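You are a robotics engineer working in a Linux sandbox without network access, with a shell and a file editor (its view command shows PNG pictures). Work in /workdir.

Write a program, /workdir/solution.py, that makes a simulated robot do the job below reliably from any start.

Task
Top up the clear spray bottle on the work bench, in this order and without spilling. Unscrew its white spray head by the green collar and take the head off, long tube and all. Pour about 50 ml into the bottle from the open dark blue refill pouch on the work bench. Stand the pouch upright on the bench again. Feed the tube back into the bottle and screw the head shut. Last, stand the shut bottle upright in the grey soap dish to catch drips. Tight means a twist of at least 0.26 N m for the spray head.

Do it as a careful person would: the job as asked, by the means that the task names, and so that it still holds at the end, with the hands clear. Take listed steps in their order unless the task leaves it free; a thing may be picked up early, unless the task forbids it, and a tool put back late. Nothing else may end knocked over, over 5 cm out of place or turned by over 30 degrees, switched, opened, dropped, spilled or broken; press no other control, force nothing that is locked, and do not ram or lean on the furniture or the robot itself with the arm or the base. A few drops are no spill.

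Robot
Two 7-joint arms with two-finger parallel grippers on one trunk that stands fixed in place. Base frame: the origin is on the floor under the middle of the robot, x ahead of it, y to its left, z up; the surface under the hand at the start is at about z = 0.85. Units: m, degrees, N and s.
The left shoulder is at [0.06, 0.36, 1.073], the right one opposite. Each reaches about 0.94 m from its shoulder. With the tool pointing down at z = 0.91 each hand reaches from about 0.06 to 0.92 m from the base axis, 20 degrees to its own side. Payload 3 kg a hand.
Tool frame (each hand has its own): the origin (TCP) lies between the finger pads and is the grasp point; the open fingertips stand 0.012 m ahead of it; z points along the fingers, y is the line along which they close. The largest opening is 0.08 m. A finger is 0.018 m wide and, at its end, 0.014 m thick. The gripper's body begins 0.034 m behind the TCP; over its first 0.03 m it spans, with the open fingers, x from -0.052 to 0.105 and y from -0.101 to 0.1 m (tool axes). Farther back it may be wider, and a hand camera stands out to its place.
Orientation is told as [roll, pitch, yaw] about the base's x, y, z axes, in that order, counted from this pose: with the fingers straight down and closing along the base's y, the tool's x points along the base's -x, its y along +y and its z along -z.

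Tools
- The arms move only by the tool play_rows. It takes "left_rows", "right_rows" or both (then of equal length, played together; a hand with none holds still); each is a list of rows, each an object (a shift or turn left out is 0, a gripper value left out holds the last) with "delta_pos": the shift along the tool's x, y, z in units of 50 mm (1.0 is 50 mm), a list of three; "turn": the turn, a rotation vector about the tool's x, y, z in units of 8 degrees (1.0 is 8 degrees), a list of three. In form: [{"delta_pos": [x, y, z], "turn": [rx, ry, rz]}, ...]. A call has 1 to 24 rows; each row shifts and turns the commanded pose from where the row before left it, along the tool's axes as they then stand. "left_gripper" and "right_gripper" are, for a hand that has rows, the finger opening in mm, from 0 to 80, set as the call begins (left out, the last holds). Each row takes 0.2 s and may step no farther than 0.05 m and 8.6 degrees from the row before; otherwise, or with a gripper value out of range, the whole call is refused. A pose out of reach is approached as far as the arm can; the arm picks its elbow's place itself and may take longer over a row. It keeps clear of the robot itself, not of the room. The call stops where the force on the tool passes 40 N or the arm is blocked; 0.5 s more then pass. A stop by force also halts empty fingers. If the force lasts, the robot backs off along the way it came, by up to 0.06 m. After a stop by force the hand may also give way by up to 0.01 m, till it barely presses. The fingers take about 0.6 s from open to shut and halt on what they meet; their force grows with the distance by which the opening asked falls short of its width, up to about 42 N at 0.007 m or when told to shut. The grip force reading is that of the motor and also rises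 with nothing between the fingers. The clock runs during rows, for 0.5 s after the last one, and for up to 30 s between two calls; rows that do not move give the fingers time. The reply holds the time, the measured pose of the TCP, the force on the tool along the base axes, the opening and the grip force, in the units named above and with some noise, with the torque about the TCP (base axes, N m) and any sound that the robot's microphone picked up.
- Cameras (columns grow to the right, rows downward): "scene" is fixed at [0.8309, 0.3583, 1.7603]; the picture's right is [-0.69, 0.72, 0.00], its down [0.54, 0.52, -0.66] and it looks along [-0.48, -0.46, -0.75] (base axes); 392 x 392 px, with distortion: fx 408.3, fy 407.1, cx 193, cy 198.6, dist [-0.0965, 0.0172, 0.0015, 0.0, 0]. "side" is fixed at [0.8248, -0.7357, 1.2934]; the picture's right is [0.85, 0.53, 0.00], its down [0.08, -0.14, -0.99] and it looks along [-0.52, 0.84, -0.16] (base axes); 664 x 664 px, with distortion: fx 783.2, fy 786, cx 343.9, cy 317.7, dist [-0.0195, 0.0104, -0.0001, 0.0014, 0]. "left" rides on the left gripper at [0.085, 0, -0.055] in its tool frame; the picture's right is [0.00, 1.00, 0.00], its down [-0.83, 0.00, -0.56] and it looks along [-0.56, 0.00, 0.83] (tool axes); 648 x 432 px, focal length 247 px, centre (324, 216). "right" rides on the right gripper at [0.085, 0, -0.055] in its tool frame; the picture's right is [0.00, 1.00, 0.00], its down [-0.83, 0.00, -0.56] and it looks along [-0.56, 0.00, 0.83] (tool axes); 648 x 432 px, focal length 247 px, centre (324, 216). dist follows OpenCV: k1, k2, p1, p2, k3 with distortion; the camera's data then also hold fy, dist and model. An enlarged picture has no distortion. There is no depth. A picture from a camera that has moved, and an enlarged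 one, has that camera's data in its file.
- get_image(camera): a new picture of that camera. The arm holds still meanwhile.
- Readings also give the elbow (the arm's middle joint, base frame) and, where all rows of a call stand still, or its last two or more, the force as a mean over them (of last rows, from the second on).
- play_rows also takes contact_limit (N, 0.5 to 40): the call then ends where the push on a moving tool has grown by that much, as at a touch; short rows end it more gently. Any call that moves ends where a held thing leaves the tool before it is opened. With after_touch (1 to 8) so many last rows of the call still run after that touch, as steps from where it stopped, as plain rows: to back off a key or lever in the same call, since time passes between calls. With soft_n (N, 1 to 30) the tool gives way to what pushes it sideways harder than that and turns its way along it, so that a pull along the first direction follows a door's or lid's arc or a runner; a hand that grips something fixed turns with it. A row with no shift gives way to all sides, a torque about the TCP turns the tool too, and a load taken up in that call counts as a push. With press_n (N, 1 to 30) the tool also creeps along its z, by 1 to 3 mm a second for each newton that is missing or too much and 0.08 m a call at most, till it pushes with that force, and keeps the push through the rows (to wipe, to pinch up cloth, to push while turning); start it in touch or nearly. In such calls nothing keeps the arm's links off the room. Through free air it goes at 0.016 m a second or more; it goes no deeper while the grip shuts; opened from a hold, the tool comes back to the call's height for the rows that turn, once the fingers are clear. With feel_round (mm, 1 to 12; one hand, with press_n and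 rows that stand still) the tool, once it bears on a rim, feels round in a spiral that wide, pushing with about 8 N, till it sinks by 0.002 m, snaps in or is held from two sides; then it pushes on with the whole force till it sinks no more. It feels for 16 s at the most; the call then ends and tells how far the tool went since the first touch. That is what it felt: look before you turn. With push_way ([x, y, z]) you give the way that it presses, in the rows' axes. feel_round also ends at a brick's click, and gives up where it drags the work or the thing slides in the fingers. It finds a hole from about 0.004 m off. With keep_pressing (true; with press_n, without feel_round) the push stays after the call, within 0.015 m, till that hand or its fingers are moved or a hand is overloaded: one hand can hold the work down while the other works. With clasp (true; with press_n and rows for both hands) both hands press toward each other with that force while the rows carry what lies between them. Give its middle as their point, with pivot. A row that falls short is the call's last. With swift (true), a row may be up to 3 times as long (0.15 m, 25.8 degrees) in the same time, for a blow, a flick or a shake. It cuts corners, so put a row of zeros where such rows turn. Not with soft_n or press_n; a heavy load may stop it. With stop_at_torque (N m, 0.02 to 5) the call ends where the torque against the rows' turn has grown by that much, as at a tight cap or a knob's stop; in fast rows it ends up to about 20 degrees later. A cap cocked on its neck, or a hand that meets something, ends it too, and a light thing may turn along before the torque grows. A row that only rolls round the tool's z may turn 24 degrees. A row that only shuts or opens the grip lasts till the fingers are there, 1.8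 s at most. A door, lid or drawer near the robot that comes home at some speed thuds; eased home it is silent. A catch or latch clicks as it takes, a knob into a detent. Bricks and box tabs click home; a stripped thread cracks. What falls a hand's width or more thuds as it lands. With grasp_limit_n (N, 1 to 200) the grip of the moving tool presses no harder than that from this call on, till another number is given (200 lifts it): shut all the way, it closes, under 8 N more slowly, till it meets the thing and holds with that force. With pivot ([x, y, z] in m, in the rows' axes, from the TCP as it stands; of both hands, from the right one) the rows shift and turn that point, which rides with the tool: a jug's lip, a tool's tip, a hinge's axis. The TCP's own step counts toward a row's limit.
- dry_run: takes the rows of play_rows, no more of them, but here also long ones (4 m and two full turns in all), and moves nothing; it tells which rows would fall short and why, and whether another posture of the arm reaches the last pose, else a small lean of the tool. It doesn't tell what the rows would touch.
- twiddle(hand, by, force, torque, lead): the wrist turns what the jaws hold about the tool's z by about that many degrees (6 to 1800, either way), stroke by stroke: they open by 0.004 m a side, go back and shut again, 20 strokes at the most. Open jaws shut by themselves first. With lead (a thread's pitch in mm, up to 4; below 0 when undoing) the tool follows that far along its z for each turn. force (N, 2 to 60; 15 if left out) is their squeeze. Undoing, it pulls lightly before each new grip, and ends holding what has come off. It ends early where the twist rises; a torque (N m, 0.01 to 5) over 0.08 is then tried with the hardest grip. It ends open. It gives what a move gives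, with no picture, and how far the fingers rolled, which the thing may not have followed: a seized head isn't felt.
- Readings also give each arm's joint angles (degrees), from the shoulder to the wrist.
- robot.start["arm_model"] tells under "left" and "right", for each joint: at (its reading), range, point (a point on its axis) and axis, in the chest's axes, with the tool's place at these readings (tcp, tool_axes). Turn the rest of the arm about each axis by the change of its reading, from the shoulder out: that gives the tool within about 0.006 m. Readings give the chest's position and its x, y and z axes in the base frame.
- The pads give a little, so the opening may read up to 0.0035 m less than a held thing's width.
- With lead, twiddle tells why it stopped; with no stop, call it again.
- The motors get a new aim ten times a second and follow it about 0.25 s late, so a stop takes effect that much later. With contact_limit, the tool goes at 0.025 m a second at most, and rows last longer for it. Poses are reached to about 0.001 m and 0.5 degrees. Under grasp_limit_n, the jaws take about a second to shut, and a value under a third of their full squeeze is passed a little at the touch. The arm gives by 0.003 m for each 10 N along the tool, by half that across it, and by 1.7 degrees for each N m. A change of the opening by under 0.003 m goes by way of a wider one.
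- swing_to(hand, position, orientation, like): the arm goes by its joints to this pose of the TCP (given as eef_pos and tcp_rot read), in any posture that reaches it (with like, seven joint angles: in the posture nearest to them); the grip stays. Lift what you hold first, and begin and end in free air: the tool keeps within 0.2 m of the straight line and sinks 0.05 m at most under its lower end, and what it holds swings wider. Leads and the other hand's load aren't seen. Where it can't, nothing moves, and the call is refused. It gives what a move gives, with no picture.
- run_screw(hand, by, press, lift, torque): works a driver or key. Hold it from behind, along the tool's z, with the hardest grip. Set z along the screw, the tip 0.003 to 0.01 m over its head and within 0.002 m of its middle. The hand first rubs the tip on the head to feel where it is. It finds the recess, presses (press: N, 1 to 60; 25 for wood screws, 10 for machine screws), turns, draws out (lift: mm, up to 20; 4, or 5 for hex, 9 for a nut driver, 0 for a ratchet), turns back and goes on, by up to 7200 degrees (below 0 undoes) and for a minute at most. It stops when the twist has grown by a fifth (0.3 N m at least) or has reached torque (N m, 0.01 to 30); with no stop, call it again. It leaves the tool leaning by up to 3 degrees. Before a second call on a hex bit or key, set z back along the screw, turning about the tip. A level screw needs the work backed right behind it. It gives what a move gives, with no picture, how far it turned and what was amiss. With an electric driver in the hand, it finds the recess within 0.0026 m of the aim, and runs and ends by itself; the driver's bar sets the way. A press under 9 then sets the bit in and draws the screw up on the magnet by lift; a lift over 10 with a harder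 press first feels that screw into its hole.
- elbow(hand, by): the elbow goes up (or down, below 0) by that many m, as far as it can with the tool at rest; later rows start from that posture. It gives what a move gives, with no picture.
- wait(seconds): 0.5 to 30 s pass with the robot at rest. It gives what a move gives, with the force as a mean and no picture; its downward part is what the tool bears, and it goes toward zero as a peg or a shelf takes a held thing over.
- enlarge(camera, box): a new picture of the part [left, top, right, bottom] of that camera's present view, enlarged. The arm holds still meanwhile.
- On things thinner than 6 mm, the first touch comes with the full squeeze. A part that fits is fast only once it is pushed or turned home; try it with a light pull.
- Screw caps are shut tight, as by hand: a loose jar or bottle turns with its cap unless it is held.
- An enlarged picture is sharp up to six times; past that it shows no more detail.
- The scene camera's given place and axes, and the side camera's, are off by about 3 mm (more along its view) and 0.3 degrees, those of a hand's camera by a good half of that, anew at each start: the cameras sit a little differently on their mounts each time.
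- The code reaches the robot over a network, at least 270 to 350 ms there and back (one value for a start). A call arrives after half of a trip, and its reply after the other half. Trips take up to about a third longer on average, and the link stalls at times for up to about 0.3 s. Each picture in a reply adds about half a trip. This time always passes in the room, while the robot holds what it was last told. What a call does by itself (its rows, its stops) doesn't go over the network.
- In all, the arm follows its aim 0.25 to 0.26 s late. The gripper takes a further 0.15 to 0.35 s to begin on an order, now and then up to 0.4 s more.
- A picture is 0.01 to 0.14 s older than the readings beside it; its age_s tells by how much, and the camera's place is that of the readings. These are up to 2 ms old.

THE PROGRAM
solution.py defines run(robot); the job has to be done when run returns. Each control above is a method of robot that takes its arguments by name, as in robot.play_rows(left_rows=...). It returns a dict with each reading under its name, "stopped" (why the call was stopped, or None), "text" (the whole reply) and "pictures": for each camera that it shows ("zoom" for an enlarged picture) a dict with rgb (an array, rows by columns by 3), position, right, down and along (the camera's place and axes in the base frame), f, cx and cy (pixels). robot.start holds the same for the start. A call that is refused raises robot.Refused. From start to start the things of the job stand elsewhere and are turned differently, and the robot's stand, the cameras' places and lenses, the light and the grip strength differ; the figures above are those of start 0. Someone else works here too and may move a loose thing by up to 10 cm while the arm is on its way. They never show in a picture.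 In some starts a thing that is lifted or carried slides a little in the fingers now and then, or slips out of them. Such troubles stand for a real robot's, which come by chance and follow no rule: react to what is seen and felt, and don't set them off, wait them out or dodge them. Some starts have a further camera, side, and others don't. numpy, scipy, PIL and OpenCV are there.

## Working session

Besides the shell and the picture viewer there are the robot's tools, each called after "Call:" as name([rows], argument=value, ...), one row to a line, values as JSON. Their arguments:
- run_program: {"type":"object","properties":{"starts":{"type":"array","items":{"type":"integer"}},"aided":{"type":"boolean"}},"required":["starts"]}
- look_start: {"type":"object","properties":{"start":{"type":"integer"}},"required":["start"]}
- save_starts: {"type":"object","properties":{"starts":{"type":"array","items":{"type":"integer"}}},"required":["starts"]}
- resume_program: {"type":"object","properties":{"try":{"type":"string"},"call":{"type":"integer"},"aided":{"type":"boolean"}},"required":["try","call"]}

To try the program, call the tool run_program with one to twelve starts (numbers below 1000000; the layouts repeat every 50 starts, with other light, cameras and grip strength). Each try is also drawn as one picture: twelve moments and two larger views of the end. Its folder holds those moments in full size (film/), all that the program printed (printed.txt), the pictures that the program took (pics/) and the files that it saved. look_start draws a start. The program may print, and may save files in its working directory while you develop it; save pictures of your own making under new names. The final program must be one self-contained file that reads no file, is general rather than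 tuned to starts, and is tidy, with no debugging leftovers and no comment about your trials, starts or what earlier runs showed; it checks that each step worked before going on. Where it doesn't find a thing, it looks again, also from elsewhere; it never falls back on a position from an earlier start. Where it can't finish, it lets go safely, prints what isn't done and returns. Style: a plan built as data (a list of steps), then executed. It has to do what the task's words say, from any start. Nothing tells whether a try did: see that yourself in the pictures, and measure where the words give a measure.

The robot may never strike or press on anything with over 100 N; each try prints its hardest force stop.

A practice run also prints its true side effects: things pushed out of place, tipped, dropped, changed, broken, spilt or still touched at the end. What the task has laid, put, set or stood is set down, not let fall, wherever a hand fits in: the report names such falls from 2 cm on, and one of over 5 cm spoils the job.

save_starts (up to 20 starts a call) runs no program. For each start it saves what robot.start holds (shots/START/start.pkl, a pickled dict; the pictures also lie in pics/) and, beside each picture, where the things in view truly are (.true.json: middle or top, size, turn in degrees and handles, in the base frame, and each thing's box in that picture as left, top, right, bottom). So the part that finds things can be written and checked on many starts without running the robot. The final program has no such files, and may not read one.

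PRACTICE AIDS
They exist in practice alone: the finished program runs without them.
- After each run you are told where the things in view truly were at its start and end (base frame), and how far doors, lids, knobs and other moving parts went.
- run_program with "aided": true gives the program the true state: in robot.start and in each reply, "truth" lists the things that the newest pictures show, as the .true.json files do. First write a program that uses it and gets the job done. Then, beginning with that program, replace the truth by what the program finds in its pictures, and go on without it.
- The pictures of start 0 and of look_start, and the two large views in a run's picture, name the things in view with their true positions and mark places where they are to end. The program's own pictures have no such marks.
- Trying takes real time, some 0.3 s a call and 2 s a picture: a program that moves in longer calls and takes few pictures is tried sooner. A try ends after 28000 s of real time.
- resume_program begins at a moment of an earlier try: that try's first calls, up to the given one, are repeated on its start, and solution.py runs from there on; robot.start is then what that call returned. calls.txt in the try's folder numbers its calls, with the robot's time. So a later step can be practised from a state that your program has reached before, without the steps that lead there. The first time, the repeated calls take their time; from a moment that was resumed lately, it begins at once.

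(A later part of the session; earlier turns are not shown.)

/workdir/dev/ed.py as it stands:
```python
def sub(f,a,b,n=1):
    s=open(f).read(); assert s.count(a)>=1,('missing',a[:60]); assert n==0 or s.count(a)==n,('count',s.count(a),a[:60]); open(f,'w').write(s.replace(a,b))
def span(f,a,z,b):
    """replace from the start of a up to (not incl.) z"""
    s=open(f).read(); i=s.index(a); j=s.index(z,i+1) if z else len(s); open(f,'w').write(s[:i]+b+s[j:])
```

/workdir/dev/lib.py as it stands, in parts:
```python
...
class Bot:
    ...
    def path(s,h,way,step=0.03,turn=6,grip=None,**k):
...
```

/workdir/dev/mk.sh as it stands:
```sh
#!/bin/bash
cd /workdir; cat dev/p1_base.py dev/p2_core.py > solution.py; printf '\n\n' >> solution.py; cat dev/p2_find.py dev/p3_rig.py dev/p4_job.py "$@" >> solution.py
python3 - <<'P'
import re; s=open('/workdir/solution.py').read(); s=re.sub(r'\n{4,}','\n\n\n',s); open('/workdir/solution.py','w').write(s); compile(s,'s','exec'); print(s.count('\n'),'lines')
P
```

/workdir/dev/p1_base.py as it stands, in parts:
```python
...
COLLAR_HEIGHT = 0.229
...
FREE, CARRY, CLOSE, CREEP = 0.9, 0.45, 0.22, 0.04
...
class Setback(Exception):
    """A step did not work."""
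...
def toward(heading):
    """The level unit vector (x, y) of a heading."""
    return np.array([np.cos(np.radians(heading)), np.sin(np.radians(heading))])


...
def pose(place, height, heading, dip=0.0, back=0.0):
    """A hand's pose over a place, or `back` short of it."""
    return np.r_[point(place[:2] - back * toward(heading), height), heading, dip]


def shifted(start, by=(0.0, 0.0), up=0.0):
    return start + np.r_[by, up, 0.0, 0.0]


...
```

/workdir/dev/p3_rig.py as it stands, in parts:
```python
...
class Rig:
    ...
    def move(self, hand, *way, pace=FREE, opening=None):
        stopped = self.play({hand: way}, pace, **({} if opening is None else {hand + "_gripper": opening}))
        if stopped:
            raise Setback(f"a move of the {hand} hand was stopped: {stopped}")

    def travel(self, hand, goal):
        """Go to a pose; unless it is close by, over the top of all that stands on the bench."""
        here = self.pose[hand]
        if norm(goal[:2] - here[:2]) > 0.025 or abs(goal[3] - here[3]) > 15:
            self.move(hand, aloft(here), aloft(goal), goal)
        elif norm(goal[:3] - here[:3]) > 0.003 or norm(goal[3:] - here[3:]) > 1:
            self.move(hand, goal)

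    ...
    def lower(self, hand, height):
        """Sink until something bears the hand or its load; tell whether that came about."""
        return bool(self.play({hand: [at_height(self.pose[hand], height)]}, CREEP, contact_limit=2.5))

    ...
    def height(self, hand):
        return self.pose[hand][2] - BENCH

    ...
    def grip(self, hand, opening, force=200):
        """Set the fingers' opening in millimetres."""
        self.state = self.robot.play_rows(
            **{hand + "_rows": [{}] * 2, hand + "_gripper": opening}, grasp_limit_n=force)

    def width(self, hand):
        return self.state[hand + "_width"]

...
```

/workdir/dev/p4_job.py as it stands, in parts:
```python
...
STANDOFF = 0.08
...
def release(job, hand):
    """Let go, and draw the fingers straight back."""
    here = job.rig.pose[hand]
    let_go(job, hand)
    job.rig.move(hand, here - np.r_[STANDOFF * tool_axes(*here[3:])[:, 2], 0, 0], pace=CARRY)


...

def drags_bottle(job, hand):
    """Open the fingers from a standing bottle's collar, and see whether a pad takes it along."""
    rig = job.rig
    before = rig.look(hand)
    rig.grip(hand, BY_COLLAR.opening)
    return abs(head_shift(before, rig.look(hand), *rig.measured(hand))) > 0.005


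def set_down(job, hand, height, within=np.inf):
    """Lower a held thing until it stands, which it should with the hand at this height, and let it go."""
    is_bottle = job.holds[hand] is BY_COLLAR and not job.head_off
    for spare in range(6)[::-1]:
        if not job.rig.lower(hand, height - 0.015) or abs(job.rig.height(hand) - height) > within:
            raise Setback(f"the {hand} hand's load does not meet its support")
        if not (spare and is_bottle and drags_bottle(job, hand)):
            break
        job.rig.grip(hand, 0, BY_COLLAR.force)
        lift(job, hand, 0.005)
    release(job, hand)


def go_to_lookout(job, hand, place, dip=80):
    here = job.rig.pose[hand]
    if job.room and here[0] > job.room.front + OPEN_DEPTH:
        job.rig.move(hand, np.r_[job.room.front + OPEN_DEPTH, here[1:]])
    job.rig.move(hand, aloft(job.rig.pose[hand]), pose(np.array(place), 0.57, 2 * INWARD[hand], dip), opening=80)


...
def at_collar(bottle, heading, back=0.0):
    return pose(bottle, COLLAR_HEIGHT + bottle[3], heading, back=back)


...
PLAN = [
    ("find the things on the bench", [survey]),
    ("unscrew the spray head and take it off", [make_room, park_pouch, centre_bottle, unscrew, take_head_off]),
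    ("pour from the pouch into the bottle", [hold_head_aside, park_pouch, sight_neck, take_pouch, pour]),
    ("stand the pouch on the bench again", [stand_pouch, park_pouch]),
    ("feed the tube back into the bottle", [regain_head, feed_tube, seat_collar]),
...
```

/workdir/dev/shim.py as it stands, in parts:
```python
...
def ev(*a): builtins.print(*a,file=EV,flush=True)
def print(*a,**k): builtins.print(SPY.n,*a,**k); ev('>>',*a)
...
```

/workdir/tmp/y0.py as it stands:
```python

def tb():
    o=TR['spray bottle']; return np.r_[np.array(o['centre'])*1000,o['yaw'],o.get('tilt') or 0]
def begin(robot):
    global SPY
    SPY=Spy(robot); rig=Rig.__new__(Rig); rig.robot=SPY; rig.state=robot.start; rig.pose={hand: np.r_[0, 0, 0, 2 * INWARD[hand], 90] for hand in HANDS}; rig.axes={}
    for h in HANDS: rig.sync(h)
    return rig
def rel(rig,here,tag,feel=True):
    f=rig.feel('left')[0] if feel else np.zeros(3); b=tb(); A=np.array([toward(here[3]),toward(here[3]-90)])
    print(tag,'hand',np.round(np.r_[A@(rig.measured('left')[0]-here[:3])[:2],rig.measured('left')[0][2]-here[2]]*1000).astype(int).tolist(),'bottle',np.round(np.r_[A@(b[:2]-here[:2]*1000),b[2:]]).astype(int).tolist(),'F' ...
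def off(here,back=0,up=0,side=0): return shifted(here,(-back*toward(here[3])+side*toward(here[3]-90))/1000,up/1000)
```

```bash
cd /workdir; cp dev/p4_job.py dev/p4_retry.py; python3 - <<'P'
import sys; sys.path.insert(0,'dev')
from ed import *
span('dev/p4_job.py','def drags_bottle(','def go_to_lookout','''def set_down(job, hand, height, within=np.inf):
    """Lower a held thing until it stands, which it should with the hand at this height, and let it go."""
    if not job.rig.lower(hand, height - 0.015) or abs(job.rig.height(hand) - height) > within:
        raise Setback(f"the {hand} hand's load does not meet its support")
    release(job, hand)


''')
P
cat > tmp/y.py <<'P'
def exp(job):
    rig=job.rig; h='left'; R={}; rng=np.random.default_rng(int(tb()[0]+tb()[1])); spot=tb()[:2]/1000
    rig.travel(h,at_collar(np.r_[spot,-90,0],-90,STANDOFF))
    for k in range(40):
        v='AEFGI'[k%5]
        b=np.r_[tb()[:2]/1000+rng.normal(0,0.0008,2),TR['spray head']['yaw'],0]; hd=b[2]+rng.choice([-1,1])*rng.uniform(7,19)
        if tb()[4]>10: print('fell',k); break
        dip=10*(v=='E'); back=0.006*(v=='F')+0.003*(v=='E')
        rig.move(h,pose(b,COLLAR_HEIGHT,hd,dip,back),pace=CARRY,opening=48)
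        rig.grip(h,0)
        rig.move(h,shifted(rig.pose[h],up=0.004),pose(spot,COLLAR_HEIGHT+0.003,hd-90-b[2],dip,back),pace=CARRY)
        rig.lower(h,COLLAR_HEIGHT-0.004); a=tb(); w=rig.width(h); here=rig.pose[h]
        if v=='G':
            rig.move(h,shifted(here,up=-0.0015),pace=CLOSE); w=(w,rig.state[h+'_wrist_force'][2]); rig.move(h,shifted(here,up=-0.004),pace=0.02,opening=48)
        elif v=='I': rig.grip(h,0,3); rig.grip(h,48,3)
        else: rig.grip(h,48)
        d=tb()-a
        rig.move(h,shifted(here,-0.035*toward(here[3])),pace=CARRY); e=tb()-a
        R.setdefault(v,[]).append(f'{norm(d[:2]):.0f}'+(f'>{norm(e[:2]):.0f}' if norm((e-d)[:2])>2.5 else '')); ev('RES',v,d,e,round(hd-b[2]),w)
    print(*[v+': '+' '.join(R[v]) for v in R],sep=' | ')
PLAN[:]=[('exp',[exp])]
P
dev/mk.sh dev/shim.py tmp/y0.py tmp/y.py
```

```text
1524 lines
```

Call:
run_program(starts=[0,3,15,44], aided=true)

```text
start 0: the program ran to its end; ended at 466 s after 257 calls; force stops 0; side effects: none; picture: runs/051_start0/film.png
truly, at the start (base frame, m): spray bottle middle [0.462, 0.1, 0.969], turned -90.0 degrees; open refill pouch middle [0.446, -0.179, 0.975], turned 166.0 degrees; bench top top [0.585, -0.02, 0.85], turned -90.0 degrees; soap dish middle [0.612, 0.061, 0.862], turned 53.0 degrees; spray head middle [0.462, 0.1, 0.999], turned -90.0 degrees; spray nozzle middle [0.462, 0.052, 1.12], turned to 90.0 degrees (shut 0.0, open 90.0); trigger middle [0.462, 0.067, 1.088], turned to -0.0 degrees (shut 0.0, open 19.0); junior shampoo bottle middle [0.87, 0.17, 1.439], turned -80.0 degrees; shower gel bottle middle [0.87, 0.06, 1.43], turned -98.0 degrees
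truly, at the end (base frame, m): spray bottle middle [0.458, 0.099, 0.969], turned -90.0 degrees; open refill pouch middle [0.446, -0.179, 0.975], turned 166.0 degrees; bench top top [0.585, -0.02, 0.85], turned -90.0 degrees; soap dish middle [0.612, 0.061, 0.862], turned 53.0 degrees; spray head middle [0.458, 0.098, 0.999], turned -90.0 degrees; trigger middle [0.458, 0.065, 1.088], turned to -0.0 degrees (shut 0.0, open 19.0); spray nozzle middle [0.458, 0.051, 1.12], turned to 90.0 degrees (shut 0.0, open 90.0); scouring sponge middle [0.56, 0.35, 0.865]; vial cap middle [0.802, 0.05, 0.904], turned -90.0 degrees; funnel middle [0.782, 0.27, 0.912], turned -90.0 degrees; oil vial middle [0.802, 0.05, 0.879], turned -90.0 degrees
truly, parts that move: spray nozzle turns from 0 (shut) to 90 (open) degrees: 90 at the start, 90 to 90 on the way, 90 at the end; trigger turns from 0 (shut) to 19 (open) degrees: -0 at the start, -0 to -0 on the way, -0 at the end
257 | A: 0 8 7 1 1 8 7 7 | E: 0>37 0 0 0 0>9 0 1 1 | F: 1 7 0 1 1 0 2 5 | G: 1 4 0 2 1 1 0 1 | I: 2 6 1 0 1 1 1 6>5
257 Done: poured about 0 ml.

start 3: the program ran to its end; ended at 478 s after 257 calls; force stops 0; side effects: none; picture: runs/051_start3/film.png
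truly, at the start (base frame, m): spray bottle middle [0.469, 0.1, 0.969], turned -90.0 degrees; open refill pouch middle [0.331, -0.214, 0.975], turned -12.0 degrees; bench top top [0.585, -0.02, 0.85], turned -90.0 degrees; soap dish middle [0.605, 0.069, 0.862], turned -37.0 degrees; spray head middle [0.469, 0.099, 0.999], turned -90.0 degrees; spray nozzle middle [0.469, 0.052, 1.12], turned to 90.0 degrees (shut 0.0, open 90.0); trigger middle [0.469, 0.066, 1.088], turned to -0.0 degrees (shut 0.0, open 19.0); mouthwash bottle middle [0.87, -0.06, 1.448], turned -89.0 degrees; junior shampoo bottle middle [0.87, 0.17, 1.439], turned -80.0 degrees; soda crystals tub middle [0.87, 0.33, 1.405], turned -89.0 degrees; shower gel bottle middle [0.87, 0.06, 1.43], turned -98.0 degrees
truly, at the end (base frame, m): spray bottle middle [0.472, 0.101, 0.969], turned -94.0 degrees; open refill pouch middle [0.331, -0.214, 0.975], turned -12.0 degrees; bench top top [0.585, -0.02, 0.85], turned -90.0 degrees; soap dish middle [0.605, 0.069, 0.862], turned -37.0 degrees; spray head middle [0.472, 0.1, 0.999], turned -94.0 degrees; trigger middle [0.47, 0.067, 1.088], turned to -0.0 degrees (shut 0.0, open 19.0); spray nozzle middle [0.469, 0.053, 1.12], turned to 90.0 degrees (shut 0.0, open 90.0); scouring sponge middle [0.56, 0.35, 0.865]; vial cap middle [0.809, 0.05, 0.904], turned -90.0 degrees; funnel middle [0.789, 0.27, 0.912], turned -90.0 degrees; oil vial middle [0.809, 0.05, 0.879], turned -90.0 degrees; middle bench drawer middle [0.421, -0.02, 0.712], slid to 0.0 (shut 0.0, open 0.34); mouthwash bottle middle [0.87, -0.06, 1.448], turned -89.0 degrees
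truly, parts that move: spray nozzle turns from 0 (shut) to 90 (open) degrees: 90 at the start, 90 to 90 on the way, 90 at the end; trigger turns from 0 (shut) to 19 (open) degrees: -0 at the start, -0 to -0 on the way, -0 at the end; middle bench drawer slides from 0 (shut) to 340 (open) mm: 0 at the start, 0 to 0 on the way, 0 at the end
257 | A: 0 0 8 1 6 1 0 8 | E: 1 1 1>35 0>7 0 1 0>9 0>6 | F: 1 0 0 4 1 0 1 0 | G: 3 1 1 1 0 0 0 0 | I: 1 1 1 0 7 0 1 1
257 Done: poured about 0 ml.

start 15: the program ran to its end; ended at 465 s after 257 calls; force stops 0; side effects: none; picture: runs/051_start15/film.png
truly, at the start (base frame, m): spray bottle middle [0.48, 0.139, 0.969], turned -90.0 degrees; open refill pouch middle [0.508, -0.179, 0.975], turned -46.0 degrees; bench top top [0.635, -0.02, 0.85], turned -90.0 degrees; soap dish middle [0.655, 0.105, 0.862], turned -13.0 degrees; spray head middle [0.48, 0.139, 0.999], turned -90.0 degrees; spray nozzle middle [0.48, 0.091, 1.12], turned to 90.0 degrees (shut 0.0, open 90.0); trigger middle [0.48, 0.106, 1.088], turned to -0.0 degrees (shut 0.0, open 19.0)
truly, at the end (base frame, m): spray bottle middle [0.481, 0.14, 0.969], turned -90.0 degrees; open refill pouch middle [0.508, -0.179, 0.975], turned -46.0 degrees; bench top top [0.635, -0.02, 0.85], turned -90.0 degrees; soap dish middle [0.655, 0.105, 0.862], turned -13.0 degrees; spray head middle [0.481, 0.139, 0.999], turned -90.0 degrees; trigger middle [0.481, 0.106, 1.088], turned to -0.0 degrees (shut 0.0, open 19.0); spray nozzle middle [0.481, 0.092, 1.12], turned to 90.0 degrees (shut 0.0, open 90.0); scouring sponge middle [0.61, 0.35, 0.865]; vial cap middle [0.82, 0.089, 0.904], turned -90.0 degrees; funnel middle [0.8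, 0.309, 0.912], turned -90.0 degrees; middle bench drawer middle [0.471, -0.02, 0.712], slid to 0.0 (shut 0.0, open 0.34); oil vial middle [0.82, 0.089, 0.879], turned -90.0 degrees
truly, parts that move: spray nozzle turns from 0 (shut) to 90 (open) degrees: 90 at the start, 90 to 90 on the way, 90 at the end; trigger turns from 0 (shut) to 19 (open) degrees: -0 at the start, -0 to -0 on the way, -0 at the end; middle bench drawer slides from 0 (shut) to 340 (open) mm: 0 at the start, 0 to 0 on the way, 0 at the end
257 | A: 0 0 1 0 1 0 0 6 | E: 0 0 1 0 1 0 0 0 | F: 0 0 0 1 7 1 0 0 | G: 1 1 0 1 1 1 0 1 | I: 0 1 1 0 0 7 5 1
257 Done: poured about 0 ml.

start 44: the program ran to its end; ended at 469 s after 257 calls; force stops 0; side effects: none; picture: runs/051_start44/film.png
truly, at the start (base frame, m): spray bottle middle [0.43, 0.142, 0.969], turned -90.0 degrees; open refill pouch middle [0.399, -0.302, 0.975], turned -91.0 degrees; bench top top [0.585, -0.02, 0.85], turned -90.0 degrees; soap dish middle [0.594, 0.041, 0.862], turned -115.0 degrees; spray nozzle middle [0.43, 0.094, 1.12], turned to 90.0 degrees (shut 0.0, open 90.0); spray head middle [0.43, 0.141, 0.999], turned -90.0 degrees; trigger middle [0.43, 0.108, 1.088], turned to -0.0 degrees (shut 0.0, open 19.0); junior shampoo bottle middle [0.87, 0.17, 1.439], turned -80.0 degrees; lid middle [0.87, -0.19, 1.39], turned -80.0 degrees; clay mask jar middle [0.87, -0.19, 1.367], turned -80.0 degrees; mouthwash bottle middle [0.87, -0.06, 1.448], turned -89.0 degrees
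truly, at the end (base frame, m): spray bottle middle [0.429, 0.141, 0.969], turned -89.0 degrees; open refill pouch middle [0.399, -0.302, 0.975], turned -91.0 degrees; bench top top [0.585, -0.02, 0.85], turned -90.0 degrees; soap dish middle [0.594, 0.041, 0.862], turned -115.0 degrees; spray head middle [0.429, 0.14, 0.999], turned -89.0 degrees; trigger middle [0.43, 0.107, 1.088], turned to -0.0 degrees (shut 0.0, open 19.0); spray nozzle middle [0.43, 0.093, 1.12], turned to 90.0 degrees (shut 0.0, open 90.0); scouring sponge middle [0.56, 0.35, 0.865]; vial cap middle [0.77, 0.092, 0.904], turned -90.0 degrees; funnel middle [0.75, 0.312, 0.912], turned -90.0 degrees; oil vial middle [0.77, 0.092, 0.879], turned -90.0 degrees; middle bench drawer middle [0.421, -0.02, 0.712], slid to 0.0 (shut 0.0, open 0.34); lid middle [0.87, -0.19, 1.39], turned -80.0 degrees; clay mask jar middle [0.87, -0.19, 1.367], turned -80.0 degrees; mouthwash bottle middle [0.87, -0.06, 1.448], turned -89.0 degrees
truly, parts that move: spray nozzle turns from 0 (shut) to 90 (open) degrees: 90 at the start, 90 to 90 on the way, 90 at the end; trigger turns from 0 (shut) to 19 (open) degrees: -0 at the start, -0 to -0 on the way, -0 at the end; middle bench drawer slides from 0 (shut) to 340 (open) mm: 0 at the start, 0 to 0 on the way, 0 at the end
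257 | A: 0 0 0 8 0 1 8 9 | E: 1>7 1>11 0 4 1 1>34 1 1 | F: 0 8 1 1 0 1 3 8 | G: 4 2 2 1 1 0 1 1 | I: 1 1 1 0 1 1 1 1
257 Done: poured about 0 ml.
```

```bash
cd /workdir; ls dev; wc -l dev/p*.py; cat dev/mk.sh; cat dev/shim.py
```

```text
data.py
ed.py
ev.py
final_037.py
lib.py
mk.sh
mock.py
mont.py
moved.py
p1_base.py
p2_037.py
p2_core.py
p2_find.py
p3_rig.py
p4_026.py
p4_033.py
p4_037.py
p4_job.py
p4_old.py
p4_retry.py
pm.sh
probe.py
reach.py
reach2.py
rect.py
res.py
shim.py
shim_truth.py
slides.py
summ.py
t_bend.py
t_cal.py
t_cling.py
t_dishq.py
t_dishz.py
t_elbow.py
t_end.py
t_find.py
t_held.py
t_held2.py
t_mem.py
t_misc.py
t_pad.py
t_q1.py
t_q5.py
t_room.py
t_room0.py
t_same.py
t_spill.py
t_sum.py
t_w2.py
t_wide.py
weigh.py
   101 dev/p1_base.py
   275 dev/p2_037.py
   131 dev/p2_core.py
   288 dev/p2_find.py
   141 dev/p3_rig.py
   732 dev/p4_026.py
   756 dev/p4_033.py
   759 dev/p4_037.py
   764 dev/p4_job.py
   532 dev/p4_old.py
   778 dev/p4_retry.py
     6 dev/probe.py
  5263 total
#!/bin/bash
cd /workdir; cat dev/p1_base.py dev/p2_core.py > solution.py; printf '\n\n' >> solution.py; cat dev/p2_find.py dev/p3_rig.py dev/p4_job.py "$@" >> solution.py
python3 - <<'P'
import re; s=open('/workdir/solution.py').read(); s=re.sub(r'\n{4,}','\n\n\n',s); open('/workdir/solution.py','w').write(s); compile(s,'s','exec'); print(s.count('\n'),'lines')
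P


# ======================= development shim =======================
import pickle
LOG=[]; TR={}; EV=open('events.txt','w'); PIC=[0]
import builtins
def ev(*a): builtins.print(*a,file=EV,flush=True)
def print(*a,**k): builtins.print(SPY.n,*a,**k); ev('>>',*a)
class Spy:
    def __init__(s,r): s.r=r; s.start=r.start; s.Refused=r.Refused; s.n=0; s.note(r.start)
    def note(s,x):
        t=x.get('truth')
        if t:
            for o in (t['things'] if isinstance(t,dict) else t): TR[o['name']]=o
    def __getattr__(s,name):
        def f(**k):
            x=getattr(s.r,name)(**k); s.n+=1; s.note(x)
            if name=='dry_run': ev(s.n,'dry',x['text'][:100].replace('\n',' '))
            elif name=='wait': ev(s.n,'wait',*[f"{h[0].upper()} F{x[h+'_mean force']} T{x[h+'_torque']}" for h in HANDS])
            elif name in('play_rows','elbow','swing_to'):
                hs=[h for h in HANDS if h+'_rows' in k or k.get('hand')==h]
                ev(s.n,x['time'],{a:b for a,b in k.items() if 'rows' not in a},*[f"{h[0].upper()} {x[h+'_eef_pos']} F{x[h+'_wrist_force']} T{x[h+'_torque']} w{x[h+'_width']} g{x[h+'_grip_force']} q{np.round(x[h+'_joint angles']).astype(int).tolist()}" for h in hs],'STOP '+x['stopped'] if x['stopped'] else '',
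                   {a:b for a,b in x.items() if not a.startswith(('left','right','chest','text','truth','pictures','time','stopped')) and b is not None} or '',
                   '|',*[f"{n[-5:]}{TR[n]['centre']} y{TR[n].get('yaw')} t{TR[n].get('tilt')}" for n in ('spray bottle','spray head','open refill pouch','soap dish') if n in TR and 'centre' in TR[n]])
            return x
        return f
def log(name,vs,a):
    LOG.append(dict(name=name,pics=[v.n for v in vs],args=pickle.loads(pickle.dumps(a)),truth=dict(TR),cams=[(v.bal,v.off) for v in vs])); pickle.dump(LOG,open('log.pkl','wb'))
_view=Camera.view
def view(s,p):
    v=_view(s,p); v.n=PIC[0]; PIC[0]+=1; v.bal=s.balance; v.off=s.offset; return v
Camera.view=view
KIND=[(HEAD,'head','spray head'),(LOOSE_HEAD,'loose','spray head'),(COLLAR,'collar','spray head'),(HELD_COLLAR,'held','spray head'),(POUCH,'pouch','open refill pouch'),(DISH,'dish','soap dish'),(BOTTLE,'bottle','spray bottle'),(NECK,'neck','spray bottle'),(TUBE_TIP,'tip','spray bottle')]
LAST=[0,0]; _refine=refine
def refine(score,seeds,freedom,slacks):
    r=_refine(score,seeds,freedom,slacks); LAST[:]=r,score(r,slacks[-1]); return r
_locate=locate
def locate(model,views,near=None,*a):
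    kind,N=[k[1:] for k in KIND if k[0] is model][0]; log(kind,views,(near,)+a)
    r=_locate(model,views,near,*a); t,s=LAST; e=''
    if N in TR and 'centre' in TR[N]: e='err',np.round((t[:2]-TR[N]['centre'][:2])*1000,1).tolist(),round(float(wrap(t[2]-TR[N].get('yaw',0))))
    ev('SEE',kind,[v.n for v in views],np.round(t,4).tolist(),round(float(s),2),'NONE' if r is None else '',*e); return r
_fs=find_seat
def find_seat(v,*a):
    log('lip',[v],a)
    try: return _fs(v,*a)
    finally: ev('SEE seat',v.n,np.round(LAST[0]*[1,1000,1000],1).tolist(),round(float(LAST[1]),2))
_sn=shows_nozzle
def shows_nozzle(v,h):
    log('nozzle',[v],(h,)); r=_sn(v,h); ev('SEE nozzle',v.n,r); return r
_hs=head_shift
def head_shift(b,a,*k):
    log('shift',[b,a],k); r=_hs(b,a,*k); ev('SEE shift',b.n,r*1000); return r
_ll=liquid_level
def liquid_level(v,b): log('level',[v],(b,)); r=_ll(v,b); ev('SEE level',v.n,round(r*ML_PER_METRE,1)); return r
_pouring=pouring
def _wrapstep(f):
    def g(job):
        ev('==',f.__name__,SPY.n)
        pickle.dump({k:(v.__dict__ if k=='room' and v else v) for k,v in job.__dict__.items() if k not in('rig','holds','views')}|dict(holds={h:v and v.opening for h,v in job.holds.items()},pose=job.rig.pose,axes=job.rig.axes,cams={h:(c.balance,c.offset) for h,c in job.rig.camera.items()}),open(f'job_{SPY.n}.pkl','wb'))
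        return f(job)
    g.name=f.__name__; return g
WEIGH=0
PLAN[:]=[(n,[_wrapstep(f) for f in fs]) for n,fs in PLAN]
_run=run
def run(robot):
    global SPY
    SPY=Spy(robot); _run(SPY)
```

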